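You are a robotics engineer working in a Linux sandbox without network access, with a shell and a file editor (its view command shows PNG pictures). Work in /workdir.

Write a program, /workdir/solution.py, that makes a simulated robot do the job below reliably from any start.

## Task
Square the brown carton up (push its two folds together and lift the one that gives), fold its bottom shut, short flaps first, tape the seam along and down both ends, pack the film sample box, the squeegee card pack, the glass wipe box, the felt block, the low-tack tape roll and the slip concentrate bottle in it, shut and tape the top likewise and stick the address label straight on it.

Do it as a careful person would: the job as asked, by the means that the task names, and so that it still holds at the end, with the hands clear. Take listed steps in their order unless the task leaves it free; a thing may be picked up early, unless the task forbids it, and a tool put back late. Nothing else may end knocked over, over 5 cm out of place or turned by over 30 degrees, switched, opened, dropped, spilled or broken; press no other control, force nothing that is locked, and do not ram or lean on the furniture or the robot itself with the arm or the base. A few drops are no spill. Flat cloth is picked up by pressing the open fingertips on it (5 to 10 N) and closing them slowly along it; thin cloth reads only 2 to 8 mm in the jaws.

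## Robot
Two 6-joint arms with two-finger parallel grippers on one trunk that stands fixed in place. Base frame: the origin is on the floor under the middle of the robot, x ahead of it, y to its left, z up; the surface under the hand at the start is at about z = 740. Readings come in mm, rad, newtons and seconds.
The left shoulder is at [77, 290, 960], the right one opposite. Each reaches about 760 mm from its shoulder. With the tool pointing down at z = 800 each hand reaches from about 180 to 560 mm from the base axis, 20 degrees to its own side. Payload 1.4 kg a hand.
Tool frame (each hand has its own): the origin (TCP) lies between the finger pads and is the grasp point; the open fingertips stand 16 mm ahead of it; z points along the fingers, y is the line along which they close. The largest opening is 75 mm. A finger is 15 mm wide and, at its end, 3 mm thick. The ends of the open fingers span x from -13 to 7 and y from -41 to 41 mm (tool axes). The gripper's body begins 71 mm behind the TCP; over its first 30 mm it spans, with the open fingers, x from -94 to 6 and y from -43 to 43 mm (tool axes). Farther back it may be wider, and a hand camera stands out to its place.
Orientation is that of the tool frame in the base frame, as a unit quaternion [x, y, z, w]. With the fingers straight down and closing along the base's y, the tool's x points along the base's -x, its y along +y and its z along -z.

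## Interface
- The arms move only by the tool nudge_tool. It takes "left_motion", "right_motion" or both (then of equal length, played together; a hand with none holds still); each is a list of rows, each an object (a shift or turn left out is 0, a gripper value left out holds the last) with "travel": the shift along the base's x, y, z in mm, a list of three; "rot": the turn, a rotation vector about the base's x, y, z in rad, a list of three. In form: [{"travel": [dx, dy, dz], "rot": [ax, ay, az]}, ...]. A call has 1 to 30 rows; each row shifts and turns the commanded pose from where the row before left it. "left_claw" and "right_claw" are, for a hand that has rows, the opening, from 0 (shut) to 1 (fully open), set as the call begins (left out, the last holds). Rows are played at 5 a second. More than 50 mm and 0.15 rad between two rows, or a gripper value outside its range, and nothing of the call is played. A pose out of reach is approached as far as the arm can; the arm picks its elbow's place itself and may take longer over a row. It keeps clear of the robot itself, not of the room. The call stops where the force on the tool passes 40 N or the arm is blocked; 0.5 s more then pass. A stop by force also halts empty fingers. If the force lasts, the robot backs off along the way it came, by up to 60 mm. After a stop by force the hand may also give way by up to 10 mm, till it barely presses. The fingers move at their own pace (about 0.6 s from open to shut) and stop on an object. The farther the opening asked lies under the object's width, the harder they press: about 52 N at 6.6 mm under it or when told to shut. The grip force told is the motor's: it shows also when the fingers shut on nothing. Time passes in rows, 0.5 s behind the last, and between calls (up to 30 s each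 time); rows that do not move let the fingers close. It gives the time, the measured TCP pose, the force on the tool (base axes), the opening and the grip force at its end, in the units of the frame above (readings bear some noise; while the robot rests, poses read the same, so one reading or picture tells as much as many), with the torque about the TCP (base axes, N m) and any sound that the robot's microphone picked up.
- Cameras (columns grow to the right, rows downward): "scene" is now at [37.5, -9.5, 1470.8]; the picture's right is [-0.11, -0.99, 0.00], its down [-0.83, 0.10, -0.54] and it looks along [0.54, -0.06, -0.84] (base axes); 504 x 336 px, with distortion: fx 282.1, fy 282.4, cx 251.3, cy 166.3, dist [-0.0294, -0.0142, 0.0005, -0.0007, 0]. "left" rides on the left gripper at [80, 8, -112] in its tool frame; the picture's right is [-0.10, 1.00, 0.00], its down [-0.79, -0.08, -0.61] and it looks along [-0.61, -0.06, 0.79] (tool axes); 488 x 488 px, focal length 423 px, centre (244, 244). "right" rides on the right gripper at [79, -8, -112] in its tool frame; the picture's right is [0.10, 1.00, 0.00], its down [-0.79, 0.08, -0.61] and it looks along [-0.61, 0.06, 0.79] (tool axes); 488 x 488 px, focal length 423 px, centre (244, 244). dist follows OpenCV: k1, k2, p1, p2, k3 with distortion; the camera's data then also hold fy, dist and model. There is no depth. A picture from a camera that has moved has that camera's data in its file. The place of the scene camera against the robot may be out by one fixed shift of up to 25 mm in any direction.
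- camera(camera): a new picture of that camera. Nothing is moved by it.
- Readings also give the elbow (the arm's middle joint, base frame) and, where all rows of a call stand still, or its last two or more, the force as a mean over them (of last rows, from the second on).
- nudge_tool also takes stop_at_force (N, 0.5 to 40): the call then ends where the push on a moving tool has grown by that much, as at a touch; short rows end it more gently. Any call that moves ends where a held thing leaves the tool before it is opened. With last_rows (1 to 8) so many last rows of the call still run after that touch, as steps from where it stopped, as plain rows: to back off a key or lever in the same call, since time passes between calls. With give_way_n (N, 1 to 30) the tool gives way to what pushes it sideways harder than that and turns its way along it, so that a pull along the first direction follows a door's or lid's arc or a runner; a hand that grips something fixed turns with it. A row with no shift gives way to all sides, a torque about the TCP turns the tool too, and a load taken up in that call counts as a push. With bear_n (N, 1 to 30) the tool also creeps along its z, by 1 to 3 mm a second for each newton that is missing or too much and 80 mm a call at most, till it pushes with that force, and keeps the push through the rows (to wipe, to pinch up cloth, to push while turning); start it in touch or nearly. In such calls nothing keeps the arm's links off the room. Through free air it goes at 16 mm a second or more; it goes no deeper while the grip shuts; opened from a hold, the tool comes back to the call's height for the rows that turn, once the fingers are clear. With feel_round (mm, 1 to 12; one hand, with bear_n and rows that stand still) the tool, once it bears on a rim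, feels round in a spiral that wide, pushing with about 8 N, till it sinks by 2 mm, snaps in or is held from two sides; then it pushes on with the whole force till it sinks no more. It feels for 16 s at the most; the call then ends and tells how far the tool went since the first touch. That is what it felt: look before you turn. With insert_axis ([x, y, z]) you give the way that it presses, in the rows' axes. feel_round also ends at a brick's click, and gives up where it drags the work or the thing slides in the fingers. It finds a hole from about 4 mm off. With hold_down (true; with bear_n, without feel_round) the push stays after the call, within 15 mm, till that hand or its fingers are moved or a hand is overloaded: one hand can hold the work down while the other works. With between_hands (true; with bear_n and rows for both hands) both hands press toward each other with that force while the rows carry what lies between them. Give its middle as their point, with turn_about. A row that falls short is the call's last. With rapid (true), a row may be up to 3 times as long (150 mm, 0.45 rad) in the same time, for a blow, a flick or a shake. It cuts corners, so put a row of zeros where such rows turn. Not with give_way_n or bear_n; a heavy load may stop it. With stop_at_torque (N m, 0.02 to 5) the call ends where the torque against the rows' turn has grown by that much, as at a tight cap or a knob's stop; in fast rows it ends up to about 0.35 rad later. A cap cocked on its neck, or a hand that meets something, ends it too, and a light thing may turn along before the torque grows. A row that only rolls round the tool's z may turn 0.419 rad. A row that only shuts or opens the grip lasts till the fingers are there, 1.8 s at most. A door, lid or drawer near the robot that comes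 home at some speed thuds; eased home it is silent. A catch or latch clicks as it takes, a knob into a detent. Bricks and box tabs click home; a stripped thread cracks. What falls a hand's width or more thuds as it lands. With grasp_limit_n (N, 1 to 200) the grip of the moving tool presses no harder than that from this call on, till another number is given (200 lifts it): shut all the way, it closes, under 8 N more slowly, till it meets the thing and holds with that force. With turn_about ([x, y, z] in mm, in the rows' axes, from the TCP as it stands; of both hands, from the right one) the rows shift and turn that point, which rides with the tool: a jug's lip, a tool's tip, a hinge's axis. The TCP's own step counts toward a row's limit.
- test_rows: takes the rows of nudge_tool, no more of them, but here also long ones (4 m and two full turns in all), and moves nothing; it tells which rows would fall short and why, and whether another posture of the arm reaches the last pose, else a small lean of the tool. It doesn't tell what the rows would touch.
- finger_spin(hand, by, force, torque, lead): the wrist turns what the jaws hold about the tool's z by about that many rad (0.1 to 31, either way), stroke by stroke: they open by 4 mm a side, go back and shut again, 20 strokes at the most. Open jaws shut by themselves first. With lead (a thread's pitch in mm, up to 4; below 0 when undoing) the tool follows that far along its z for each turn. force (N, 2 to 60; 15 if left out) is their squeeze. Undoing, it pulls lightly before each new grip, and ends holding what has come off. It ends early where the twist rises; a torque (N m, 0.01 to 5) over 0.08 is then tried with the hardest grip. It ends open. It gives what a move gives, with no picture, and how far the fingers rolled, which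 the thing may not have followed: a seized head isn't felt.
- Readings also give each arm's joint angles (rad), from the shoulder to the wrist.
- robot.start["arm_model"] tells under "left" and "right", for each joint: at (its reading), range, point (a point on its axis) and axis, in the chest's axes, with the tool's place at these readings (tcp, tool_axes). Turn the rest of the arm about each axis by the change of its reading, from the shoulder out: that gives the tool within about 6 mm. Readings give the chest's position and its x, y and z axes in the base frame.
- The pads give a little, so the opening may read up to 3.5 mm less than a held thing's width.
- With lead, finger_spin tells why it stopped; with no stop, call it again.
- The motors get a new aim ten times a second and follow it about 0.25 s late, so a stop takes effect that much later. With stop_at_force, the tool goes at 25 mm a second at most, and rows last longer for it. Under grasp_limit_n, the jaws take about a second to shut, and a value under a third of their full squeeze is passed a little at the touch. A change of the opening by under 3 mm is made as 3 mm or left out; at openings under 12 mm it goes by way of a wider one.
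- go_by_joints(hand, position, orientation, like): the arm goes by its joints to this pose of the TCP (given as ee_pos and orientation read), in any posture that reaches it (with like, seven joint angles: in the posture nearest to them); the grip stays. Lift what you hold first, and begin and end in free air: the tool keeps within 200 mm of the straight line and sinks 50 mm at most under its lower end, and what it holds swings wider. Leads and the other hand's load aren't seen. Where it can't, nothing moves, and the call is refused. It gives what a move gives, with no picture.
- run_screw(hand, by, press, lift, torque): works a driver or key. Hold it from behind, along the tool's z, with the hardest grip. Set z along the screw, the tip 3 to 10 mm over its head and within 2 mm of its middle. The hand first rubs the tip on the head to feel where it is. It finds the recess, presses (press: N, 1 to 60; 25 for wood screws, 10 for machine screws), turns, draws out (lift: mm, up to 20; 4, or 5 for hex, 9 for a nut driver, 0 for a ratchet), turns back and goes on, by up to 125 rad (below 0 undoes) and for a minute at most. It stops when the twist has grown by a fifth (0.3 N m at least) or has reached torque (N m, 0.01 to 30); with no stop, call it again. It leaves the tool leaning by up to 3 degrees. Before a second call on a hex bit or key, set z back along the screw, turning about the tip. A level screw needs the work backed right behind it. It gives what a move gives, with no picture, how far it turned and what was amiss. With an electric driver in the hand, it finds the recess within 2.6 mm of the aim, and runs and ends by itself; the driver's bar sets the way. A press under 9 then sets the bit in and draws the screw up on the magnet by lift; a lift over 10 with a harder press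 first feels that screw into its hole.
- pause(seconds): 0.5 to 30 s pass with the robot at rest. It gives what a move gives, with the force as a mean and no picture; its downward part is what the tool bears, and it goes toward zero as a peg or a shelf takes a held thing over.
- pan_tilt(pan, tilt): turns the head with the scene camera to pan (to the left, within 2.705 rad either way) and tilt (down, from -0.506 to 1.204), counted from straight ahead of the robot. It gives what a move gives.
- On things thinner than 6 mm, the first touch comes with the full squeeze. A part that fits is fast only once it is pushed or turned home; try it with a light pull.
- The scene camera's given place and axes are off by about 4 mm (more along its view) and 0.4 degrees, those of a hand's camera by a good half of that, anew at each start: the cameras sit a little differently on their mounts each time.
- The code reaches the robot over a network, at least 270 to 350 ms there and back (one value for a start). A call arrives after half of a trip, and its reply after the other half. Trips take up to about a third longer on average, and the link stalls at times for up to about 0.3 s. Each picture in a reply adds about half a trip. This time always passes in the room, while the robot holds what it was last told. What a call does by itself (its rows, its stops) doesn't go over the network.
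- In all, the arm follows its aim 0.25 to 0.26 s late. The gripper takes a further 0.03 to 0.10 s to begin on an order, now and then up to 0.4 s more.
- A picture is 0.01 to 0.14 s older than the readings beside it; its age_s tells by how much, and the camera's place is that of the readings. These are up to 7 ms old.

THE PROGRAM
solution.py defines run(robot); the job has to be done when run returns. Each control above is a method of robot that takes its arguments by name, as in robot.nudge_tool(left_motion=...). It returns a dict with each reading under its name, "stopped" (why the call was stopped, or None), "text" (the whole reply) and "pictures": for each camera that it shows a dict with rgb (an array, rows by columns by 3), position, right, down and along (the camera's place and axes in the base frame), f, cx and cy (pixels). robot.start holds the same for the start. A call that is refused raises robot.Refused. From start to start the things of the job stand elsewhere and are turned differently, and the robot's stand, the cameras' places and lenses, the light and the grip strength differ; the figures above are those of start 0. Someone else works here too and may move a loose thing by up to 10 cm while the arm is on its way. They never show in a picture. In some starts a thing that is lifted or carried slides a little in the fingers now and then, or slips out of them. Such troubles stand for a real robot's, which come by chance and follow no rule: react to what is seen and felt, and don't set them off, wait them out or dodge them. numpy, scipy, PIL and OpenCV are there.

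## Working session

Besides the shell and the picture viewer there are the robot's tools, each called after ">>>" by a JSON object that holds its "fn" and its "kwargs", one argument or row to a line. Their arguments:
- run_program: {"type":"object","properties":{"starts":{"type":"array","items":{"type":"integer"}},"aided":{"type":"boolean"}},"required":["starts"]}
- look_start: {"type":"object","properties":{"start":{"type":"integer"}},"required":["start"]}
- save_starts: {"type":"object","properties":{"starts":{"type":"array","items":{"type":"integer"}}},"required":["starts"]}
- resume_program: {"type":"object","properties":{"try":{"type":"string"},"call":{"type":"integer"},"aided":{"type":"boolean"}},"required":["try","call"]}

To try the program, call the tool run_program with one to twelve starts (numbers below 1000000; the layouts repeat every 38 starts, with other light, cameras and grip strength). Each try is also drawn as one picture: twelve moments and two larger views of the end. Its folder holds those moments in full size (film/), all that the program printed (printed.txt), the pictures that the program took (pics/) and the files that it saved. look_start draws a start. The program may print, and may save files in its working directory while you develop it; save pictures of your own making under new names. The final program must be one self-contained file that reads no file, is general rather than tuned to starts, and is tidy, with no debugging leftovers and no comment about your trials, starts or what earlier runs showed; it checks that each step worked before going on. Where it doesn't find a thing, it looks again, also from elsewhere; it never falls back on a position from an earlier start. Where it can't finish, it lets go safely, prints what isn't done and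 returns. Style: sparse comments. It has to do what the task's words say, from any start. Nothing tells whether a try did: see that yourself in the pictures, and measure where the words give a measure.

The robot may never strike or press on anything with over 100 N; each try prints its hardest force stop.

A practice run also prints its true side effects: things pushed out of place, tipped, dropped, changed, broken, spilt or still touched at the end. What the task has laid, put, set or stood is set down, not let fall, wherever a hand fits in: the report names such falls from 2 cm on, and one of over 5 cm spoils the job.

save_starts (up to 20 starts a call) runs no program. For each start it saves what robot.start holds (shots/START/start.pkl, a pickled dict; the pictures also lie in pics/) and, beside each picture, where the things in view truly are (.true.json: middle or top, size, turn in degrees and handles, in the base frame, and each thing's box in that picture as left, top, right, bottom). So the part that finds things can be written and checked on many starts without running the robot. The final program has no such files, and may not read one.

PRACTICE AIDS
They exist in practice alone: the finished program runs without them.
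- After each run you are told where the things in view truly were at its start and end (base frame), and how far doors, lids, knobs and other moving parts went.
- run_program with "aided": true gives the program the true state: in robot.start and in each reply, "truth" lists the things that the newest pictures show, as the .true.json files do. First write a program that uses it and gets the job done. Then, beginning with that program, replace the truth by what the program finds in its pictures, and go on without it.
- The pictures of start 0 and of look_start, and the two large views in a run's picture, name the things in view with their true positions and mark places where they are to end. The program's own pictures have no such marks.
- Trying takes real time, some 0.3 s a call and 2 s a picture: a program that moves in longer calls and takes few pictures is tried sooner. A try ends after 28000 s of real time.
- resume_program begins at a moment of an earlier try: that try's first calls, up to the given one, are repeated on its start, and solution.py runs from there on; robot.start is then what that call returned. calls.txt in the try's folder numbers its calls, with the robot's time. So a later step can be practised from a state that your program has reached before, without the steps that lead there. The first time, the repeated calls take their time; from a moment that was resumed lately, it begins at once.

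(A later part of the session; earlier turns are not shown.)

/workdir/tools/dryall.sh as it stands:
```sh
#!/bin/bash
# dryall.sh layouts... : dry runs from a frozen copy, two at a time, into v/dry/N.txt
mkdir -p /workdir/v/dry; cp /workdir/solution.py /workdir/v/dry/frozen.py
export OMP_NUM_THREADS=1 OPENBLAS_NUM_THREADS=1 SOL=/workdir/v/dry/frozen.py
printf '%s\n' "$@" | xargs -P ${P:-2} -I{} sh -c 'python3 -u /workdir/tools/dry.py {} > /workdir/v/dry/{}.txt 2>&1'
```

```bash
cd /workdir; cat tools/final.sh; cat src/label.py
```

```text
#!/bin/bash
# builds the self-contained program
cd /workdir; cat $(cat src/ORDER) src/main.py | grep -v '#DEV' > solution.py
python3 -m pyflakes solution.py 2>/dev/null; python3 -c "import ast;ast.parse(open('/workdir/solution.py').read())"; wc -l solution.py


# ---------------------------------------------------------------- labelling

LABEL, LABEL_LEVEL, BITE = vec(114, 76), TABLE + 75.5, 15.0
BITTEN = pose((BITE - LABEL[0] / 2, 0, 0))


def hanging(along=0.0, across=0.0, turn=0.0, droop=0.16):
    """Points round the label's edge in the tool's frame, as it hangs from the fingers."""
    free = LABEL[0] - BITE
    edge = [(x, y, 0) for x in np.linspace(0, free, 12) for y in (-38, 38)] + [(free, y, 0) for y in range(-30, 31, 10)]
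    x, y, _ = apply(level(along, across, turn, 0), edge).T
    t = np.clip(x / free, 1e-3, None)
    sag = droop * t * t * (6 - 4 * t + t * t) / 3
    return apply(inv(label_grip(0)) @ BITTEN, np.c_[x - 0.55 * free * sag ** 2 / t, y, -free * sag])


def label_grip(pitch):
    """The tool in the label's frame (x from its free end to its rear), fingers above and below it."""
    return BITTEN @ pointed((0, 0, 0), leaning(0, rad(90 - pitch), math.pi / 2))


class Labelling:
    def label_lies(self, L):
        self.label = L
        self.bot.solids['feeder'] = [block(L, (-33, -60, -75), (85, 60, 0))]

    def find_label(self):
        before = place_of(self.label)
        x = self.confirm('right', 'label', lambda x: label_shape(level(*x, LABEL_LEVEL)), paper, before, (5, 5, 0.04))
        if x is not None:
            self.label_lies(level(*x, LABEL_LEVEL))
        return x is not None and norm((x - before) * (1, 1, 100)) < 12

    def label_takes(self):
        for pitch in (22, 30, 36):
            T = self.label @ label_grip(pitch)
            poses = [T, T @ pose((0, 0, -45)), shifted(T, 85 * EZ - 50 * self.label[:3, 0])]
            yield self.bot.merit('right', poses, skip=['arm', 'fingers'], opening=26) - 0.3 * abs(pitch - 30), pitch

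    def label_goals(self):
        """Places along the seam, as seen from the carton, where the label can be laid."""
        for side, turn in itertools.product((1, -1), (0, math.pi)):
            goal = self.seam('top') @ pose((0, side * 29, 0), rot(EZ, turn))
            T = shifted(goal @ label_grip(35), 3 * EZ)
            poses = [T, shifted(T, -35 * goal[:3, 0]), shifted(T, 80 * EZ)]
            yield self.bot.merit('right', poses, skip=['arm', 'fingers', 'load'], opening=12) + 8 + side, inv(self.box.pose) @ goal

    def label_stations(self):
        here = place_of(self.box.pose)
        for spot in [here] + [vec(x, y, rad(a)) for x in (410, 440, 470, 500) for y in (-70, -40, -10, 20) for a in (150, 162)]:
            change = np.r_[spot[:2] - here[:2], wrap(spot[2] - here[2], math.pi)]
            with self.supposing(self.box.moved(shifted(turned(self.box.pose, EZ, change[2]), (*change[:2], 0)))):
                score = min(*[max(o[0] for o in ways) for ways in (self.label_takes(), self.label_goals())], self.standing_room(self.box, 20), 18)
            yield score - 0.03 * norm(change * (1, 1, 150)), spot

    def take_label(self):
        """Pinch the label's free end and peel it off the feeder."""
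        b = self.bot
        grip = label_grip(*self.choose(self.label_takes(), 'take the label', -8))
        self.alone('right', self.label @ grip @ pose((0, 0, -45)), claw={'right': 26})
        b.settle('right')
        if not self.find_label():
            return
        T, along = self.label @ grip, self.label[:3, 0]
        b.move(right=shifted(T, -22 * along), speed=50)
        b.settle('right')
        b.move(right=T, speed=40)
        b.move(claw={'right': 0}, rest=4)
        b.move(right=[shifted(T, up * EZ - back * along) for back, up in ((3, 12), (12, 30), (30, 55), (50, 85))], speed=25)
        b.arm['right'].holds = np.c_[hanging(), np.full(len(hanging()), 12)]

    def held_label(self):
        """Look at the label in the fingers and at the carton under it; gives the label's shift and turn in them, or None."""
        T = self.bot.at('right')
        points = apply(T, hanging()[[8, 9, 22, 23]])
        facing = unit(cross(points[2] - points[0], points[1] - points[0]))
        try:
            view = self.vantage('left', points, ['load'], facing=facing * np.sign(facing[2]))
        except Trouble:
            print('The label cannot be viewed in the fingers; it is laid as it was taken.')
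            return np.eye(4)
        own = ndimage.binary_fill_holes(cv2.morphologyEx(view.white(), cv2.MORPH_CLOSE, np.ones((11, 11))) > 0.5)
        depth = ndimage.distance_transform_edt(~own) - ndimage.distance_transform_edt(own)
        guess, spread = vec(0, 0, 0, 0.16, 0, 0, 0), vec(5, 5, 0.12, 0.15, 2, 2, 2)

        def edge(x):
            return apply(T, hanging(*x[:4])) + x[4:]

        def miss(x):
            off, shown = (ndimage.map_coordinates(image, view.project(edge(x)).T[::-1], order=1, mode='nearest') for image in (depth, view.open))
            return np.r_[off * shown, (x - guess) / spread]
        fits = [least_squares(miss, guess + np.r_[0, 0, turn, 0, 0, 0, 0], loss='soft_l1', x_scale=spread, max_nfev=30) for turn in (0, -0.25, 0.25)]
        x = min(fits, key=lambda f: f.cost).x
        patch = view.paint([edge(x)])
        found = (patch * own * view.open).sum() > 0.5 * (patch * view.open).sum()
        print('   held label v%d' % self.shots, x[:4] * (1, 1, 57, 57), (patch * own * view.open).sum() / (patch * view.open).sum(), [round(f.cost) for f in fits]) #DEV
        view.open *= 1 - view.paint([edge(x)], 6)
        self.survey(reach=60, view=view)
        return BITTEN @ level(*x[:3], 0) @ inv(BITTEN) if found else None

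    def stick_label(self):
        """Lay the label in the fingers on the carton, its far end first."""
        b = self.bot
        spot, = self.choose(self.label_goals(), 'lay the label', -8)
        goal = self.box.pose @ spot

        def lowered(height, pitch=32):
            return shifted(goal @ label_grip(pitch), (height + 3) * EZ + 0.56 * height ** 2 / (LABEL[0] - BITE) * goal[:3, 0])
        flattest = max((14, 20, 26, 32), key=lambda pitch: min(b.merit('right', [lowered(85, pitch)], opening=0), 8) - 0.1 * pitch)
        self.alone('right', lowered(85, flattest))
        b.settle('right')
        slip = self.held_label()
        if slip is None:
            return b.arm['right'].release()
        goal = self.box.pose @ spot @ inv(slip)
        self.together(left=self.aside('left'), right=lowered(85))
        if self.stirred(15):
            return None
        b.settle('right')
        b.arm['right'].release()
        b.move(right=[lowered(z) for z in (70, 52, 35, 20, 8, 3)], speed=25, rest=3)
        b.most_rows = 10
        b.move(right=lowered(6), claw={'right': 12}, rest=4)
        b.move(right=shifted(lowered(6), -32 * goal[:3, 0]), speed=20)
        return b.move(right=shifted(lowered(6), 45 * EZ - 30 * goal[:3, 0]), speed=80)

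    def laid_label(self):
        """Where the label lies on the carton, or None."""
        self.retire()
        self.resurvey([self.box])
        view, S = self.look('scene'), self.seam('top')
        return spot_label(view, view.paint([apply(S, [(x, y, 0) for x in (-125, 125) for y in (-90, 90)])]), S[2, 3])

    def dab_label(self, L):
        b = self.bot

        def options():
            for h, veer, lean, roll in itertools.product(SIDES, (0, 180), (10, 25, 40), (180, 0)):
                R = leaning(rad(veer), rad(lean), rad(roll))
                poses = [L @ pointed((x, 0, z), R) for x in (-50, 50) for z in (0, 35)]
                yield b.merit(h, poses, skip=['arm', 'fingers'], opening=38) - 0.1 * lean, h, veer, lean, R
        h, _, _, R = self.choose(options(), 'press the label on')
        self.alone(h, L @ pointed((50, 0, 35), R), claw={h: 38})
        if self.stirred(15):
            return False
        for x in np.linspace(50, -50, 8):
            b.move(**{h: L @ pointed((x, 0, 12), R)}, speed=60, least=2)
            b.move(**{h: L @ pointed((x, 0, 0), R)}, press={h: -7 * EZ}, least=3, rest=1)
            b.move(**{h: L @ pointed((x, 0, 12), R)}, press={h: np.zeros(3)}, least=2)
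        b.move(**{h: L @ pointed((-50, 0, 45), R)})
        return True

    def put_label(self):
        for _ in range(8):
            if len(self.bot.arm['right'].holds):
                self.stick_label()
                continue
            L = self.laid_label()
            if L is None:
                self.bring(*self.choose(self.label_stations(), 'label the carton', -8), 14)
                self.take_label()
            elif self.dab_label(L):
                askew = abs(deg(wrap(heading_of(L[:3, 0]) - heading_of(self.box.pose[:3, 0]), math.pi)))
                print('   label at', apply(inv(self.seam('top')), L[:3, 3]), askew) #DEV
                if askew > 8:
                    print('The label is %.0f degrees askew.' % askew)
                return
        raise Trouble('the label is not on the carton')
```

```bash
cd /workdir; export OMP_NUM_THREADS=1; cat exp/full.py; cat exp/patch.py; cat tools/mk.sh; P=2 tools/dryall.sh 5 9; tail -5 v/dry/5.txt; tail -5 v/dry/9.txt
```

```text
UNTIL = None
def run(robot):
    j=DevJob(robot); j.until=getattr(robot,'until',None) if j.fake else UNTIL
    if j.done: patch(j)
    try:
        left=j.work()
        if not j.fake: builtins.print('left:',left[:2]); after(j)
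    except Exception as e:
        if j.fake: raise
        builtins.print('FAILED after', j.done[-1:], repr(e)[:100])
def patch(j): pass
def after(j): pass
#!/bin/bash
# mk.sh exp.py : dev build
cd /workdir; cat $(cat src/ORDER) src/dev.py exp/patch.py "$@" > solution.py; python3 -m py_compile solution.py
   choose press the label on [24.0, 'right', 0, 10]
   label at [ 0. 29.  0.] 0.0
CK address label 1083s cpu 72
CK clear the hands 1087s cpu 72
dry: 449 calls, 1087 s sim, 72.1 s cpu
   choose press the label on [24.0, 'right', 0, 10]
   label at [ 0. 29.  0.] 0.0
CK address label 1055s cpu 49
CK clear the hands 1060s cpu 49
dry: 434 calls, 1060 s sim, 49.1 s cpu
```

```bash
cd /workdir; cp -r src bak/src_ctx21a; tools/final.sh; cp solution.py bak/final_ctx21a.py; tools/mk.sh exp/full.py; grep -n "MAXTRY" src/dev.py | head
```

```text
3136 solution.py
225:        if attempt >= MAXTRY[0]: raise RuntimeError('too many')
226:MAXTRY = [6]
```

>>> {"fn": "run_program", "kwargs": {
  "starts": [213,214,215,216,217,218,219,220,221,222,224,225],
  "aided": false
}}

```text
start 213: the program ran to its end; ended at 1696 s after 842 calls; force stops 0; side effects: none; picture: runs/105_start213/film.png
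truly, at the start (base frame, mm): brown carton middle [395.0, 85.0, 742.0], turned -90.0 degrees; film sample box middle [587.0, 285.0, 758.0], turned 112.0 degrees; brown carton inside top [350.0, 85.0, 818.0], turned -90.0 degrees; squeegee card pack middle [589.0, 17.0, 749.0], turned -62.0 degrees; glass wipe box middle [575.0, 173.0, 754.0], turned 180.0 degrees; felt block middle [374.0, 363.0, 752.0], turned -144.0 degrees; low-tack tape roll middle [271.0, 461.0, 749.0], turned 54.0 degrees; slip concentrate bottle middle [468.0, 440.0, 775.0], turned -132.0 degrees; address label middle [580.0, -235.0, 815.0], turned -90.0 degrees; red tape gun middle [419.0, -346.0, 769.0], turned 2.0 degrees; brown carton left bottom flap middle [310.0, 120.0, 748.0], turned to 0.0 degrees (shut 90.0, open 0.0); brown carton left wall middle [395.0, 120.0, 748.0], turned to 2.0 degrees (shut 90.0, open 0.0); brown carton front bottom flap middle [306.0, 85.0, 742.0], turned to 0.0 degrees (shut 90.0, open 0.0); brown carton left top flap middle [480.0, 120.0, 748.0], turned to 0.0 degrees (shut 90.0, open 0.0); brown carton right wall middle [395.0, -100.0, 744.0], turned to 2.0 degrees (shut 90.0, open 0.0); brown carton front top flap middle [484.0, 85.0, 742.0], turned to 0.0 degrees (shut 90.0, open 0.0)
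truly, at the end (base frame, mm): brown carton middle [476.0, 57.0, 792.0], turned -31.0 degrees; address label middle [426.0, -22.0, 845.0], turned -122.0 degrees; red tape gun middle [418.0, -344.0, 769.0], turned 2.0 degrees
truly, parts that move: brown carton left bottom flap turns from 90 (shut) to 0 (open) degrees: 0 at the start, -1.3 to 97.4 on the way, 89.7 at the end; brown carton left wall turns from 90 (shut) to 0 (open) degrees: 2 at the start, 2 to 135 on the way, 91.6 at the end; brown carton front bottom flap turns from 90 (shut) to 0 (open) degrees: 0 at the start, -5.5 to 90.7 on the way, 90 at the end; brown carton left top flap turns from 90 (shut) to 0 (open) degrees: 0 at the start, -0.8 to 95.8 on the way, 89.9 at the end; brown carton right wall turns from 90 (shut) to 0 (open) degrees: 2 at the start, 2 to 91.8 on the way, 91.6 at the end; brown carton front top flap turns from 90 (shut) to 0 (open) degrees: 0 at the start, -14.2 to 90.3 on the way, 90.2 at the end; brown carton back wall turns from 90 (shut) to 0 (open) degrees: 178 at the start, 45 to 178 on the way, 88.4 at the end; brown carton back top flap turns from 90 (shut) to 0 (open) degrees: 0 at the start, -1.3 to 90.5 on the way, 90.1 at the end
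TROUBLE 558s fold and tape the bottom found no way to fold the long bottom flaps
left: []

start 214: the program ran to its end; ended at 1391 s after 692 calls; force stops 0; side effects: none; picture: runs/105_start214/film.png
truly, at the start (base frame, mm): brown carton middle [378.0, 29.0, 742.0], turned -77.0 degrees; film sample box middle [356.0, 380.0, 758.0], turned -74.0 degrees; brown carton inside top [335.0, 19.0, 818.0], turned -77.0 degrees; squeegee card pack middle [575.0, 97.0, 749.0], turned 63.0 degrees; glass wipe box middle [498.0, 228.0, 754.0], turned -49.0 degrees; felt block middle [523.0, 361.0, 752.0], turned 67.0 degrees; low-tack tape roll middle [626.0, 368.0, 749.0], turned 60.0 degrees; slip concentrate bottle middle [339.0, 242.0, 775.0], turned 16.0 degrees; brown carton back bottom flap middle [326.0, -137.0, 751.0], turned to 0.0 degrees (shut 90.0, open 0.0); brown carton front bottom flap middle [292.0, 9.0, 742.0], turned to 0.0 degrees (shut 90.0, open 0.0); brown carton left bottom flap middle [288.0, 44.0, 748.0], turned to 0.0 degrees (shut 90.0, open 0.0); brown carton back wall middle [412.0, -117.0, 751.0], turned to 178.0 degrees (shut 90.0, open 0.0); brown carton left wall middle [370.0, 63.0, 748.0], turned to 2.0 degrees (shut 90.0, open 0.0); brown carton back top flap middle [499.0, -97.0, 751.0], turned to 0.0 degrees (shut 90.0, open 0.0); brown carton front top flap middle [465.0, 49.0, 742.0], turned to 0.0 degrees (shut 90.0, open 0.0); brown carton left top flap middle [453.0, 83.0, 748.0], turned to 0.0 degrees (shut 90.0, open 0.0)
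truly, at the end (base frame, mm): brown carton middle [456.0, -30.0, 792.0], turned -35.0 degrees; address label middle [393.0, -119.0, 845.0], turned -126.0 degrees; red tape gun middle [424.0, -409.0, 769.0], turned -8.0 degrees; brown carton back wall middle [370.0, -157.0, 792.0], turned to 91.3 degrees (shut 90.0, open 0.0); brown carton back top flap middle [392.0, -126.0, 843.0], turned to 90.1 degrees (shut 90.0, open 0.0)
truly, parts that move: brown carton back bottom flap turns from 90 (shut) to 0 (open) degrees: 0 at the start, -18.2 to 90.3 on the way, 90 at the end; brown carton front bottom flap turns from 90 (shut) to 0 (open) degrees: 0 at the start, 0 to 90.9 on the way, 90 at the end; brown carton left bottom flap turns from 90 (shut) to 0 (open) degrees: 0 at the start, -0.8 to 105.7 on the way, 89.7 at the end; brown carton back wall turns from 90 (shut) to 0 (open) degrees: 178 at the start, 45 to 178 on the way, 91.3 at the end; brown carton left wall turns from 90 (shut) to 0 (open) degrees: 2 at the start, 2 to 135 on the way, 88.7 at the end; brown carton back top flap turns from 90 (shut) to 0 (open) degrees: 0 at the start, 0 to 90.4 on the way, 90.1 at the end; brown carton front top flap turns from 90 (shut) to 0 (open) degrees: 0 at the start, -17.3 to 90.3 on the way, 90.2 at the end; brown carton left top flap turns from 90 (shut) to 0 (open) degrees: 0 at the start, -0.7 to 97.9 on the way, 89.9 at the end
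left: []

start 215: the program ran to its end; ended at 1657 s after 811 calls; force stops 1, the hardest at 40 N; side effects: none; picture: runs/105_start215/film.png
truly, at the start (base frame, mm): brown carton middle [504.0, 52.0, 742.0], turned -105.0 degrees; film sample box middle [717.0, -64.0, 758.0], turned 71.0 degrees; brown carton inside top [461.0, 63.0, 818.0], turned -105.0 degrees; squeegee card pack middle [640.0, 364.0, 749.0], turned 20.0 degrees; glass wipe box middle [462.0, 290.0, 754.0], turned 132.0 degrees; felt block middle [409.0, 450.0, 752.0], turned 10.0 degrees; low-tack tape roll middle [361.0, 310.0, 749.0], turned -100.0 degrees; slip concentrate bottle middle [717.0, 282.0, 775.0], turned -126.0 degrees; brown carton back bottom flap middle [379.0, -71.0, 751.0], turned to 0.0 degrees (shut 90.0, open 0.0); brown carton left bottom flap middle [431.0, 107.0, 748.0], turned to 0.0 degrees (shut 90.0, open 0.0); brown carton back wall middle [465.0, -93.0, 751.0], turned to 178.0 degrees (shut 90.0, open 0.0); brown carton front bottom flap middle [418.0, 74.0, 742.0], turned to 0.0 degrees (shut 90.0, open 0.0); brown carton left wall middle [513.0, 85.0, 748.0], turned to 2.0 degrees (shut 90.0, open 0.0); brown carton back top flap middle [551.0, -116.0, 751.0], turned to 0.0 degrees (shut 90.0, open 0.0); brown carton left top flap middle [595.0, 64.0, 748.0], turned to 0.0 degrees (shut 90.0, open 0.0); brown carton front top flap middle [590.0, 29.0, 742.0], turned to 0.0 degrees (shut 90.0, open 0.0)
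truly, at the end (base frame, mm): brown carton middle [507.0, 26.0, 792.0], turned -30.0 degrees; address label middle [456.0, -68.0, 845.0], turned -119.0 degrees; red tape gun middle [494.0, -319.0, 769.0], turned -2.0 degrees
truly, parts that move: brown carton back bottom flap turns from 90 (shut) to 0 (open) degrees: 0 at the start, -16.4 to 90.3 on the way, 90 at the end; brown carton left bottom flap turns from 90 (shut) to 0 (open) degrees: 0 at the start, -1.3 to 111.9 on the way, 89.7 at the end; brown carton back wall turns from 90 (shut) to 0 (open) degrees: 178 at the start, 45 to 178 on the way, 91.7 at the end; brown carton front bottom flap turns from 90 (shut) to 0 (open) degrees: 0 at the start, 0 to 90.9 on the way, 90 at the end; brown carton left wall turns from 90 (shut) to 0 (open) degrees: 2 at the start, 2 to 135 on the way, 88.3 at the end; brown carton back top flap turns from 90 (shut) to 0 (open) degrees: 0 at the start, 0 to 90.4 on the way, 90.1 at the end; brown carton left top flap turns from 90 (shut) to 0 (open) degrees: 0 at the start, -0.4 to 119.7 on the way, 89.9 at the end; brown carton front top flap turns from 90 (shut) to 0 (open) degrees: 0 at the start, -15.7 to 90.3 on the way, 90.2 at the end
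left: []

start 216: the program ran to its end; ended at 1655 s after 798 calls; force stops 1, the hardest at 40 N; side effects: none; picture: runs/105_start216/film.png
truly, at the start (base frame, mm): brown carton middle [406.0, 73.0, 742.0], turned -61.0 degrees; film sample box middle [583.0, 383.0, 758.0], turned -112.0 degrees; brown carton inside top [367.0, 52.0, 818.0], turned -61.0 degrees; squeegee card pack middle [482.0, 295.0, 749.0], turned -105.0 degrees; glass wipe box middle [583.0, 186.0, 754.0], turned 66.0 degrees; felt block middle [320.0, 235.0, 752.0], turned -168.0 degrees; low-tack tape roll middle [408.0, 455.0, 749.0], turned 124.0 degrees; slip concentrate bottle middle [318.0, 347.0, 775.0], turned 167.0 degrees; brown carton left bottom flap middle [315.0, 63.0, 748.0], turned to 0.0 degrees (shut 90.0, open 0.0); brown carton front bottom flap middle [329.0, 30.0, 742.0], turned to 0.0 degrees (shut 90.0, open 0.0); brown carton back bottom flap middle [402.0, -101.0, 751.0], turned to 0.0 degrees (shut 90.0, open 0.0); brown carton left wall middle [389.0, 104.0, 748.0], turned to 2.0 degrees (shut 90.0, open 0.0); brown carton back wall middle [479.0, -58.0, 751.0], turned to 178.0 degrees (shut 90.0, open 0.0); brown carton left top flap middle [464.0, 145.0, 748.0], turned to 0.0 degrees (shut 90.0, open 0.0); brown carton front top flap middle [484.0, 117.0, 742.0], turned to 0.0 degrees (shut 90.0, open 0.0); brown carton back top flap middle [557.0, -14.0, 751.0], turned to 0.0 degrees (shut 90.0, open 0.0)
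truly, at the end (base frame, mm): address label middle [388.0, -35.0, 845.0], turned -118.0 degrees; red tape gun middle [411.0, -301.0, 769.0], turned 10.0 degrees
truly, parts that move: brown carton left bottom flap turns from 90 (shut) to 0 (open) degrees: 0 at the start, -1.4 to 101.7 on the way, 89.7 at the end; brown carton front bottom flap turns from 90 (shut) to 0 (open) degrees: 0 at the start, 0 to 90.6 on the way, 90 at the end; brown carton back bottom flap turns from 90 (shut) to 0 (open) degrees: 0 at the start, -8.7 to 90.4 on the way, 90 at the end; brown carton left wall turns from 90 (shut) to 0 (open) degrees: 2 at the start, 2 to 135 on the way, 88 at the end; brown carton back wall turns from 90 (shut) to 0 (open) degrees: 178 at the start, 45 to 178 on the way, 92 at the end; brown carton left top flap turns from 90 (shut) to 0 (open) degrees: 0 at the start, -1.4 to 100.5 on the way, 89.9 at the end; brown carton front top flap turns from 90 (shut) to 0 (open) degrees: 0 at the start, -11.6 to 90.3 on the way, 90.2 at the end; brown carton back top flap turns from 90 (shut) to 0 (open) degrees: 0 at the start, 0 to 90.4 on the way, 90.1 at the end
TROUBLE 381s stand it bottom up an arm was stopped on its way: the push gave way
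left: []

start 217: the program ran to its end; ended at 1704 s after 865 calls; force stops 0; side effects: none; picture: runs/105_start217/film.png
truly, at the start (base frame, mm): brown carton middle [478.0, -53.0, 742.0], turned -112.0 degrees; film sample box middle [667.0, -156.0, 758.0], turned -82.0 degrees; brown carton inside top [437.0, -37.0, 818.0], turned -112.0 degrees; squeegee card pack middle [535.0, 194.0, 749.0], turned -171.0 degrees; glass wipe box middle [365.0, 360.0, 754.0], turned -178.0 degrees; felt block middle [388.0, 183.0, 752.0], turned 146.0 degrees; low-tack tape roll middle [686.0, 46.0, 749.0], turned 58.0 degrees; slip concentrate bottle middle [658.0, 147.0, 775.0], turned 112.0 degrees; address label middle [647.0, -418.0, 815.0], turned -92.0 degrees; brown carton back bottom flap middle [340.0, -159.0, 751.0], turned to 0.0 degrees (shut 90.0, open 0.0); brown carton left bottom flap middle [412.0, 11.0, 748.0], turned to 0.0 degrees (shut 90.0, open 0.0); brown carton front bottom flap middle [396.0, -20.0, 742.0], turned to 0.0 degrees (shut 90.0, open 0.0); brown carton back wall middle [422.0, -192.0, 751.0], turned to 178.0 degrees (shut 90.0, open 0.0); brown carton left wall middle [491.0, -21.0, 748.0], turned to 2.0 degrees (shut 90.0, open 0.0); brown carton back top flap middle [505.0, -226.0, 751.0], turned to 0.0 degrees (shut 90.0, open 0.0); brown carton front top flap middle [561.0, -86.0, 742.0], turned to 0.0 degrees (shut 90.0, open 0.0)
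truly, at the end (base frame, mm): brown carton middle [470.0, -19.0, 792.0], turned -40.0 degrees; address label middle [402.0, -100.0, 845.0], turned -129.0 degrees; red tape gun middle [456.0, -460.0, 769.0], turned -11.0 degrees; brown carton back wall middle [374.0, -139.0, 792.0], turned to 91.2 degrees (shut 90.0, open 0.0); brown carton back top flap middle [399.0, -109.0, 843.0], turned to 90.2 degrees (shut 90.0, open 0.0)
truly, parts that move: brown carton back bottom flap turns from 90 (shut) to 0 (open) degrees: 0 at the start, -11.8 to 90.4 on the way, 90 at the end; brown carton left bottom flap turns from 90 (shut) to 0 (open) degrees: 0 at the start, -1 to 107.5 on the way, 89.7 at the end; brown carton front bottom flap turns from 90 (shut) to 0 (open) degrees: 0 at the start, 0 to 90.9 on the way, 90 at the end; brown carton back wall turns from 90 (shut) to 0 (open) degrees: 178 at the start, 45 to 178 on the way, 91.2 at the end; brown carton left wall turns from 90 (shut) to 0 (open) degrees: 2 at the start, 2 to 135 on the way, 88.8 at the end; brown carton back top flap turns from 90 (shut) to 0 (open) degrees: 0 at the start, -0.3 to 90.3 on the way, 90.2 at the end; brown carton front top flap turns from 90 (shut) to 0 (open) degrees: 0 at the start, -15 to 90.3 on the way, 90.2 at the end; brown carton left top flap turns from 90 (shut) to 0 (open) degrees: 0 at the start, -0.7 to 122.3 on the way, 89.9 at the end
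TROUBLE 1028s film sample box a thing slipped out of the left hand
left: []

start 218: the program ran to its end; ended at 1762 s after 850 calls; force stops 0; side effects: none; picture: runs/105_start218/film.png
truly, at the start (base frame, mm): brown carton middle [332.0, 47.0, 742.0], turned -93.0 degrees; film sample box middle [554.0, 241.0, 758.0], turned 126.0 degrees; brown carton inside top [288.0, 49.0, 818.0], turned -93.0 degrees; squeegee card pack middle [390.0, 261.0, 749.0], turned 15.0 degrees; glass wipe box middle [523.0, 7.0, 754.0], turned 151.0 degrees; felt block middle [279.0, 264.0, 752.0], turned -40.0 degrees; low-tack tape roll middle [308.0, 367.0, 749.0], turned -3.0 degrees; slip concentrate bottle middle [513.0, 396.0, 775.0], turned -118.0 degrees; brown carton back bottom flap middle [236.0, -98.0, 751.0], turned to 0.0 degrees (shut 90.0, open 0.0); brown carton back wall middle [325.0, -103.0, 751.0], turned to 178.0 degrees (shut 90.0, open 0.0); brown carton front bottom flap middle [244.0, 52.0, 742.0], turned to 0.0 degrees (shut 90.0, open 0.0); brown carton left bottom flap middle [249.0, 87.0, 748.0], turned to 0.0 degrees (shut 90.0, open 0.0); brown carton left wall middle [334.0, 82.0, 748.0], turned to 2.0 degrees (shut 90.0, open 0.0); brown carton back top flap middle [413.0, -107.0, 751.0], turned to 0.0 degrees (shut 90.0, open 0.0); brown carton front top flap middle [421.0, 43.0, 742.0], turned to 0.0 degrees (shut 90.0, open 0.0); brown carton left top flap middle [419.0, 78.0, 748.0], turned to 0.0 degrees (shut 90.0, open 0.0)
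truly, at the end (base frame, mm): brown carton middle [470.0, 64.0, 792.0], turned -17.0 degrees; address label middle [439.0, -41.0, 845.0], turned -109.0 degrees; red tape gun middle [406.0, -418.0, 769.0], turned -10.0 degrees
truly, parts that move: brown carton back bottom flap turns from 90 (shut) to 0 (open) degrees: 0 at the start, -17.7 to 90.3 on the way, 90 at the end; brown carton back wall turns from 90 (shut) to 0 (open) degrees: 178 at the start, 45 to 178 on the way, 90.5 at the end; brown carton front bottom flap turns from 90 (shut) to 0 (open) degrees: 0 at the start, -0.1 to 90.6 on the way, 90 at the end; brown carton left bottom flap turns from 90 (shut) to 0 (open) degrees: 0 at the start, -0.4 to 95 on the way, 89.7 at the end; brown carton left wall turns from 90 (shut) to 0 (open) degrees: 2 at the start, 2 to 135 on the way, 89.5 at the end; brown carton back top flap turns from 90 (shut) to 0 (open) degrees: 0 at the start, -0.1 to 90.6 on the way, 90.1 at the end; brown carton front top flap turns from 90 (shut) to 0 (open) degrees: 0 at the start, -13.9 to 90.3 on the way, 90.2 at the end; brown carton left top flap turns from 90 (shut) to 0 (open) degrees: 0 at the start, -1.5 to 113 on the way, 89.9 at the end
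TROUBLE 614s fold and tape the bottom the tape has not taken
TROUBLE 698s fold and tape the bottom the tape has not taken
left: []

start 219: the program ran to its end; ended at 1789 s after 919 calls; force stops 0; side effects: none; picture: runs/105_start219/film.png
truly, at the start (base frame, mm): brown carton middle [404.0, -102.0, 742.0], turned -98.0 degrees; film sample box middle [642.0, 235.0, 758.0], turned -166.0 degrees; brown carton inside top [359.0, -96.0, 818.0], turned -98.0 degrees; squeegee card pack middle [521.0, 125.0, 749.0], turned -112.0 degrees; glass wipe box middle [623.0, -14.0, 754.0], turned -143.0 degrees; felt block middle [622.0, 130.0, 752.0], turned -9.0 degrees; low-tack tape roll middle [357.0, 361.0, 749.0], turned 176.0 degrees; slip concentrate bottle middle [435.0, 162.0, 775.0], turned 127.0 degrees; brown carton front bottom flap middle [316.0, -90.0, 742.0], turned to 0.0 degrees (shut 90.0, open 0.0); brown carton back bottom flap middle [294.0, -238.0, 751.0], turned to 0.0 degrees (shut 90.0, open 0.0); brown carton left bottom flap middle [325.0, -55.0, 748.0], turned to 0.0 degrees (shut 90.0, open 0.0); brown carton back wall middle [382.0, -251.0, 751.0], turned to 178.0 degrees (shut 90.0, open 0.0); brown carton left wall middle [409.0, -68.0, 748.0], turned to 2.0 degrees (shut 90.0, open 0.0); brown carton front top flap middle [491.0, -115.0, 742.0], turned to 0.0 degrees (shut 90.0, open 0.0); brown carton back top flap middle [470.0, -264.0, 751.0], turned to 0.0 degrees (shut 90.0, open 0.0); brown carton left top flap middle [493.0, -80.0, 748.0], turned to 0.0 degrees (shut 90.0, open 0.0)
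truly, at the end (base frame, mm): brown carton middle [459.0, -39.0, 792.0], turned -42.0 degrees; film sample box middle [365.0, -100.0, 765.0], turned 138.0 degrees; brown carton inside top [408.0, -96.0, 748.0], turned -42.0 degrees; squeegee card pack middle [410.0, -72.0, 755.0], turned -42.0 degrees; glass wipe box middle [484.0, -120.0, 761.0], turned -48.0 degrees; felt block middle [386.0, -117.0, 795.0], turned -42.0 degrees; low-tack tape roll middle [443.0, -172.0, 757.0], turned 139.0 degrees; slip concentrate bottle middle [432.0, -89.0, 798.0], turned 108.0 degrees; address label middle [391.0, -121.0, 845.0], turned -132.0 degrees; red tape gun middle [491.0, -517.0, 769.0], turned -23.0 degrees; brown carton back wall middle [357.0, -154.0, 792.0], turned to 90.9 degrees (shut 90.0, open 0.0); brown carton back top flap middle [383.0, -126.0, 843.0], turned to 90.1 degrees (shut 90.0, open 0.0); brown carton right top flap middle [462.0, -147.0, 839.0], turned to 89.9 degrees (shut 90.0, open 0.0)
truly, parts that move: brown carton front bottom flap turns from 90 (shut) to 0 (open) degrees: 0 at the start, 0 to 90.7 on the way, 90 at the end; brown carton back bottom flap turns from 90 (shut) to 0 (open) degrees: 0 at the start, -16.2 to 90.4 on the way, 90 at the end; brown carton left bottom flap turns from 90 (shut) to 0 (open) degrees: 0 at the start, 0 to 96.5 on the way, 89.7 at the end; brown carton back wall turns from 90 (shut) to 0 (open) degrees: 178 at the start, 45 to 178 on the way, 90.9 at the end; brown carton left wall turns from 90 (shut) to 0 (open) degrees: 2 at the start, 2 to 135 on the way, 89.1 at the end; brown carton front top flap turns from 90 (shut) to 0 (open) degrees: 0 at the start, -15.7 to 90.3 on the way, 90.2 at the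 end; brown carton back top flap turns from 90 (shut) to 0 (open) degrees: 0 at the start, -0.1 to 90.4 on the way, 90.1 at the end; brown carton left top flap turns from 90 (shut) to 0 (open) degrees: 0 at the start, -1.5 to 102.5 on the way, 89.9 at the end
TROUBLE 874s glass wipe box could not take the glass wipe box
left: []

start 220: the program ran to its end; ended at 1623 s after 789 calls; force stops 0; side effects: none; picture: runs/105_start220/film.png
truly, at the start (base frame, mm): brown carton middle [510.0, -124.0, 742.0], turned -96.0 degrees; film sample box middle [680.0, 161.0, 758.0], turned 86.0 degrees; brown carton inside top [466.0, -120.0, 818.0], turned -96.0 degrees; squeegee card pack middle [448.0, 340.0, 749.0], turned 97.0 degrees; glass wipe box middle [494.0, 111.0, 754.0], turned 159.0 degrees; felt block middle [356.0, 194.0, 752.0], turned 102.0 degrees; low-tack tape roll middle [591.0, 319.0, 749.0], turned 51.0 degrees; slip concentrate bottle middle [355.0, 92.0, 775.0], turned -163.0 degrees; address label middle [680.0, -385.0, 815.0], turned -90.0 degrees; brown carton front bottom flap middle [422.0, -115.0, 742.0], turned to 0.0 degrees (shut 90.0, open 0.0); brown carton left bottom flap middle [429.0, -81.0, 748.0], turned to 0.0 degrees (shut 90.0, open 0.0); brown carton back bottom flap middle [407.0, -264.0, 751.0], turned to 0.0 degrees (shut 90.0, open 0.0); brown carton left wall middle [513.0, -89.0, 748.0], turned to 2.0 degrees (shut 90.0, open 0.0); brown carton back wall middle [495.0, -273.0, 751.0], turned to 178.0 degrees (shut 90.0, open 0.0); brown carton left top flap middle [598.0, -97.0, 748.0], turned to 0.0 degrees (shut 90.0, open 0.0); brown carton front top flap middle [598.0, -133.0, 742.0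], turned to 0.0 degrees (shut 90.0, open 0.0)
truly, at the end (base frame, mm): brown carton middle [499.0, -2.0, 792.0], turned -29.0 degrees; address label middle [446.0, -83.0, 845.0], turned -122.0 degrees; red tape gun middle [515.0, -496.0, 769.0], turned 1.0 degrees
truly, parts that move: brown carton front bottom flap turns from 90 (shut) to 0 (open) degrees: 0 at the start, 0 to 90.8 on the way, 90 at the end; brown carton left bottom flap turns from 90 (shut) to 0 (open) degrees: 0 at the start, -2.8 to 102.9 on the way, 89.7 at the end; brown carton back bottom flap turns from 90 (shut) to 0 (open) degrees: 0 at the start, -13.3 to 90.3 on the way, 90 at the end; brown carton left wall turns from 90 (shut) to 0 (open) degrees: 2 at the start, 2 to 135 on the way, 88.1 at the end; brown carton back wall turns from 90 (shut) to 0 (open) degrees: 178 at the start, 45 to 178 on the way, 91.9 at the end; brown carton left top flap turns from 90 (shut) to 0 (open) degrees: 0 at the start, -0.7 to 121.5 on the way, 89.9 at the end; brown carton front top flap turns from 90 (shut) to 0 (open) degrees: 0 at the start, -14.8 to 90.3 on the way, 90.2 at the end; brown carton back top flap turns from 90 (shut) to 0 (open) degrees: 0 at the start, -0.2 to 90.3 on the way, 90.2 at the end
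left: []

start 221: the program ran to its end; ended at 1512 s after 739 calls; force stops 0; side effects: none; picture: runs/105_start221/film.png
truly, at the start (base frame, mm): brown carton middle [383.0, -14.0, 742.0], turned -98.0 degrees; film sample box middle [555.0, 381.0, 758.0], turned 157.0 degrees; brown carton inside top [339.0, -8.0, 818.0], turned -98.0 degrees; squeegee card pack middle [395.0, 152.0, 749.0], turned -9.0 degrees; glass wipe box middle [409.0, 289.0, 754.0], turned 180.0 degrees; felt block middle [233.0, 428.0, 752.0], turned 148.0 degrees; low-tack tape roll middle [289.0, 234.0, 749.0], turned 3.0 degrees; slip concentrate bottle middle [540.0, 297.0, 775.0], turned 134.0 degrees; address label middle [609.0, -302.0, 815.0], turned -97.0 degrees; brown carton front bottom flap middle [295.0, -1.0, 742.0], turned to 0.0 degrees (shut 90.0, open 0.0); brown carton back bottom flap middle [274.0, -150.0, 751.0], turned to 0.0 degrees (shut 90.0, open 0.0); brown carton left bottom flap middle [304.0, 33.0, 748.0], turned to 0.0 degrees (shut 90.0, open 0.0); brown carton back wall middle [362.0, -162.0, 751.0], turned to 178.0 degrees (shut 90.0, open 0.0); brown carton left wall middle [388.0, 21.0, 748.0], turned to 2.0 degrees (shut 90.0, open 0.0); brown carton front top flap middle [471.0, -27.0, 742.0], turned to 0.0 degrees (shut 90.0, open 0.0); brown carton left top flap middle [472.0, 9.0, 748.0], turned to 0.0 degrees (shut 90.0, open 0.0)
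truly, at the end (base frame, mm): brown carton middle [444.0, 29.0, 792.0], turned -30.0 degrees; address label middle [391.0, -64.0, 845.0], turned -120.0 degrees; red tape gun middle [377.0, -395.0, 769.0], turned 9.0 degrees
truly, parts that move: brown carton front bottom flap turns from 90 (shut) to 0 (open) degrees: 0 at the start, -0.1 to 90.8 on the way, 90 at the end; brown carton back bottom flap turns from 90 (shut) to 0 (open) degrees: 0 at the start, -16.2 to 90.4 on the way, 90 at the end; brown carton left bottom flap turns from 90 (shut) to 0 (open) degrees: 0 at the start, 0 to 98.4 on the way, 89.7 at the end; brown carton back wall turns from 90 (shut) to 0 (open) degrees: 178 at the start, 45 to 178 on the way, 90.3 at the end; brown carton left wall turns from 90 (shut) to 0 (open) degrees: 2 at the start, 2 to 135 on the way, 89.7 at the end; brown carton front top flap turns from 90 (shut) to 0 (open) degrees: 0 at the start, -15.7 to 90.3 on the way, 90.2 at the end; brown carton left top flap turns from 90 (shut) to 0 (open) degrees: 0 at the start, -0.9 to 98.8 on the way, 89.9 at the end; brown carton back top flap turns from 90 (shut) to 0 (open) degrees: 0 at the start, 0 to 90.3 on the way, 90.1 at the end
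left: []

start 222: the program ran to its end; ended at 1633 s after 792 calls; force stops 0; side effects: none; picture: runs/105_start222/film.png
truly, at the start (base frame, mm): film sample box middle [606.0, 255.0, 758.0], turned 52.0 degrees; brown carton inside top [360.0, 7.0, 818.0], turned -115.0 degrees; squeegee card pack middle [635.0, 101.0, 749.0], turned -69.0 degrees; glass wipe box middle [626.0, 404.0, 754.0], turned -137.0 degrees; felt block middle [465.0, 250.0, 752.0], turned 147.0 degrees; low-tack tape roll middle [339.0, 259.0, 749.0], turned -157.0 degrees; slip concentrate bottle middle [277.0, 340.0, 775.0], turned 97.0 degrees; brown carton back bottom flap middle [257.0, -111.0, 751.0], turned to 0.0 degrees (shut 90.0, open 0.0); brown carton front bottom flap middle [320.0, 25.0, 742.0], turned to 0.0 degrees (shut 90.0, open 0.0); brown carton back wall middle [337.0, -148.0, 751.0], turned to 178.0 degrees (shut 90.0, open 0.0); brown carton left bottom flap middle [338.0, 55.0, 748.0], turned to 0.0 degrees (shut 90.0, open 0.0); brown carton left wall middle [415.0, 20.0, 748.0], turned to 2.0 degrees (shut 90.0, open 0.0); brown carton back top flap middle [418.0, -186.0, 751.0], turned to 0.0 degrees (shut 90.0, open 0.0); brown carton front top flap middle [481.0, -50.0, 742.0], turned to 0.0 degrees (shut 90.0, open 0.0); brown carton left top flap middle [492.0, -16.0, 748.0], turned to 0.0 degrees (shut 90.0, open 0.0)
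truly, at the end (base frame, mm): brown carton middle [446.0, 1.0, 792.0], turned -31.0 degrees; address label middle [399.0, -91.0, 845.0], turned -124.0 degrees; red tape gun middle [400.0, -441.0, 769.0], turned 8.0 degrees; brown carton back wall middle [369.0, -132.0, 792.0], turned to 90.5 degrees (shut 90.0, open 0.0); brown carton back top flap middle [388.0, -99.0, 843.0], turned to 90.1 degrees (shut 90.0, open 0.0)
truly, parts that move: brown carton back bottom flap turns from 90 (shut) to 0 (open) degrees: 0 at the start, -17.7 to 90.4 on the way, 90 at the end; brown carton front bottom flap turns from 90 (shut) to 0 (open) degrees: 0 at the start, -0.1 to 90.7 on the way, 90 at the end; brown carton back wall turns from 90 (shut) to 0 (open) degrees: 178 at the start, 45 to 178 on the way, 90.5 at the end; brown carton left bottom flap turns from 90 (shut) to 0 (open) degrees: 0 at the start, 0 to 96.2 on the way, 89.7 at the end; brown carton left wall turns from 90 (shut) to 0 (open) degrees: 2 at the start, 2 to 135 on the way, 89.5 at the end; brown carton back top flap turns from 90 (shut) to 0 (open) degrees: 0 at the start, -0.2 to 90.3 on the way, 90.1 at the end; brown carton front top flap turns from 90 (shut) to 0 (open) degrees: 0 at the start, -13.5 to 90.3 on the way, 90.2 at the end; brown carton left top flap turns from 90 (shut) to 0 (open) degrees: 0 at the start, -0.7 to 122.7 on the way, 89.9 at the end
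TROUBLE 552s fold and tape the bottom found no way to hold the carton
left: []

start 224: the program ran to its end; ended at 1702 s after 851 calls; force stops 0; side effects: none; picture: runs/105_start224/film.png
truly, at the start (base frame, mm): brown carton middle [452.0, -58.0, 742.0], turned -95.0 degrees; film sample box middle [630.0, 263.0, 758.0], turned -154.0 degrees; brown carton inside top [407.0, -54.0, 818.0], turned -95.0 degrees; squeegee card pack middle [525.0, 151.0, 749.0], turned 10.0 degrees; glass wipe box middle [701.0, 104.0, 754.0], turned -76.0 degrees; felt block middle [360.0, 239.0, 752.0], turned -78.0 degrees; low-tack tape roll middle [394.0, 121.0, 749.0], turned 160.0 degrees; slip concentrate bottle middle [612.0, 125.0, 775.0], turned -8.0 degrees; brown carton back bottom flap middle [350.0, -199.0, 751.0], turned to 0.0 degrees (shut 90.0, open 0.0); brown carton front bottom flap middle [363.0, -50.0, 742.0], turned to 0.0 degrees (shut 90.0, open 0.0); brown carton left bottom flap middle [370.0, -15.0, 748.0], turned to 0.0 degrees (shut 90.0, open 0.0); brown carton back wall middle [439.0, -207.0, 751.0], turned to 178.0 degrees (shut 90.0, open 0.0); brown carton left wall middle [455.0, -23.0, 748.0], turned to 2.0 degrees (shut 90.0, open 0.0); brown carton back top flap middle [527.0, -215.0, 751.0], turned to 0.0 degrees (shut 90.0, open 0.0); brown carton front top flap middle [540.0, -65.0, 742.0], turned to 0.0 degrees (shut 90.0, open 0.0); brown carton left top flap middle [540.0, -30.0, 748.0], turned to 0.0 degrees (shut 90.0, open 0.0)
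truly, at the end (base frame, mm): brown carton middle [459.0, -24.0, 792.0], turned -36.0 degrees; film sample box middle [370.0, -92.0, 765.0], turned 145.0 degrees; brown carton inside top [413.0, -86.0, 748.0], turned -36.0 degrees; squeegee card pack middle [417.0, -59.0, 755.0], turned -39.0 degrees; glass wipe box middle [493.0, -100.0, 761.0], turned -41.0 degrees; felt block middle [396.0, -108.0, 793.0], turned -35.0 degrees; low-tack tape roll middle [459.0, -159.0, 757.0], turned 154.0 degrees; slip concentrate bottle middle [435.0, -77.0, 798.0], turned -28.0 degrees; address label middle [674.0, -404.0, 815.0], turned -62.0 degrees; red tape gun middle [462.0, -502.0, 769.0], turned -14.0 degrees; brown carton back wall middle [370.0, -150.0, 792.0], turned to 91.1 degrees (shut 90.0, open 0.0); brown carton back top flap middle [393.0, -119.0, 843.0], turned to 90.1 degrees (shut 90.0, open 0.0)
truly, parts that move: brown carton back bottom flap turns from 90 (shut) to 0 (open) degrees: 0 at the start, -15 to 90.4 on the way, 90 at the end; brown carton front bottom flap turns from 90 (shut) to 0 (open) degrees: 0 at the start, 0 to 91 on the way, 90 at the end; brown carton left bottom flap turns from 90 (shut) to 0 (open) degrees: 0 at the start, -1.4 to 109 on the way, 89.7 at the end; brown carton back wall turns from 90 (shut) to 0 (open) degrees: 178 at the start, 45 to 178 on the way, 91.1 at the end; brown carton left wall turns from 90 (shut) to 0 (open) degrees: 2 at the start, 2 to 135 on the way, 88.9 at the end; brown carton back top flap turns from 90 (shut) to 0 (open) degrees: 0 at the start, -0.2 to 90.4 on the way, 90.1 at the end; brown carton front top flap turns from 90 (shut) to 0 (open) degrees: 0 at the start, -14.5 to 90.3 on the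 way, 90.3 at the end; brown carton left top flap turns from 90 (shut) to 0 (open) degrees: 0 at the start, -0.4 to 102.6 on the way, 90 at the end
TROUBLE 928s glass wipe box could not take the glass wipe box
TROUBLE 1660s address label found no way to label the carton
TROUBLE 1665s address label found no way to label the carton
TROUBLE 1672s address label found no way to label the carton
TROUBLE 1680s address label found no way to label the carton
TROUBLE 1687s address label found no way to label the carton
TROUBLE 1694s address label found no way to label the carton
left: ['address label', 'clear the hands']

start 225: the program ran to its end; ended at 1809 s after 898 calls; force stops 0; side effects: none; picture: runs/105_start225/film.png
truly, at the start (base frame, mm): brown carton middle [412.0, -3.0, 742.0], turned -92.0 degrees; film sample box middle [594.0, -68.0, 758.0], turned 101.0 degrees; brown carton inside top [367.0, -1.0, 818.0], turned -92.0 degrees; squeegee card pack middle [254.0, 248.0, 749.0], turned -88.0 degrees; glass wipe box middle [428.0, 387.0, 754.0], turned -130.0 degrees; felt block middle [578.0, 338.0, 752.0], turned 133.0 degrees; low-tack tape roll middle [389.0, 185.0, 749.0], turned 4.0 degrees; slip concentrate bottle middle [290.0, 144.0, 775.0], turned -101.0 degrees; address label middle [580.0, -335.0, 815.0], turned -90.0 degrees; brown carton back bottom flap middle [317.0, -149.0, 751.0], turned to 0.0 degrees (shut 90.0, open 0.0); brown carton front bottom flap middle [323.0, 1.0, 742.0], turned to 0.0 degrees (shut 90.0, open 0.0); brown carton left bottom flap middle [328.0, 36.0, 748.0], turned to 0.0 degrees (shut 90.0, open 0.0); brown carton back wall middle [406.0, -152.0, 751.0], turned to 178.0 degrees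 (shut 90.0, open 0.0); brown carton left wall middle [413.0, 32.0, 748.0], turned to 2.0 degrees (shut 90.0, open 0.0); brown carton back top flap middle [495.0, -156.0, 751.0], turned to 0.0 degrees (shut 90.0, open 0.0); brown carton left top flap middle [498.0, 29.0, 748.0], turned to 0.0 degrees (shut 90.0, open 0.0)
truly, at the end (base frame, mm): address label middle [421.0, -100.0, 845.0], turned -132.0 degrees; red tape gun middle [419.0, -445.0, 769.0], turned 1.0 degrees; brown carton back wall middle [387.0, -135.0, 792.0], turned to 90.3 degrees (shut 90.0, open 0.0); brown carton back top flap middle [412.0, -106.0, 843.0], turned to 90.1 degrees (shut 90.0, open 0.0)
truly, parts that move: brown carton back bottom flap turns from 90 (shut) to 0 (open) degrees: 0 at the start, -18.2 to 90.3 on the way, 90 at the end; brown carton front bottom flap turns from 90 (shut) to 0 (open) degrees: 0 at the start, -0.4 to 90.9 on the way, 90 at the end; brown carton left bottom flap turns from 90 (shut) to 0 (open) degrees: 0 at the start, -2 to 100 on the way, 89.7 at the end; brown carton back wall turns from 90 (shut) to 0 (open) degrees: 178 at the start, 45 to 178 on the way, 90.3 at the end; brown carton left wall turns from 90 (shut) to 0 (open) degrees: 2 at the start, 2 to 135 on the way, 89.7 at the end; brown carton back top flap turns from 90 (shut) to 0 (open) degrees: 0 at the start, 0 to 90.3 on the way, 90.1 at the end; brown carton left top flap turns from 90 (shut) to 0 (open) degrees: 0 at the start, 0 to 121.7 on the way, 89.9 at the end; brown carton front top flap turns from 90 (shut) to 0 (open) degrees: 0 at the start, -14.7 to 90.3 on the way, 90.2 at the end
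left: []
```

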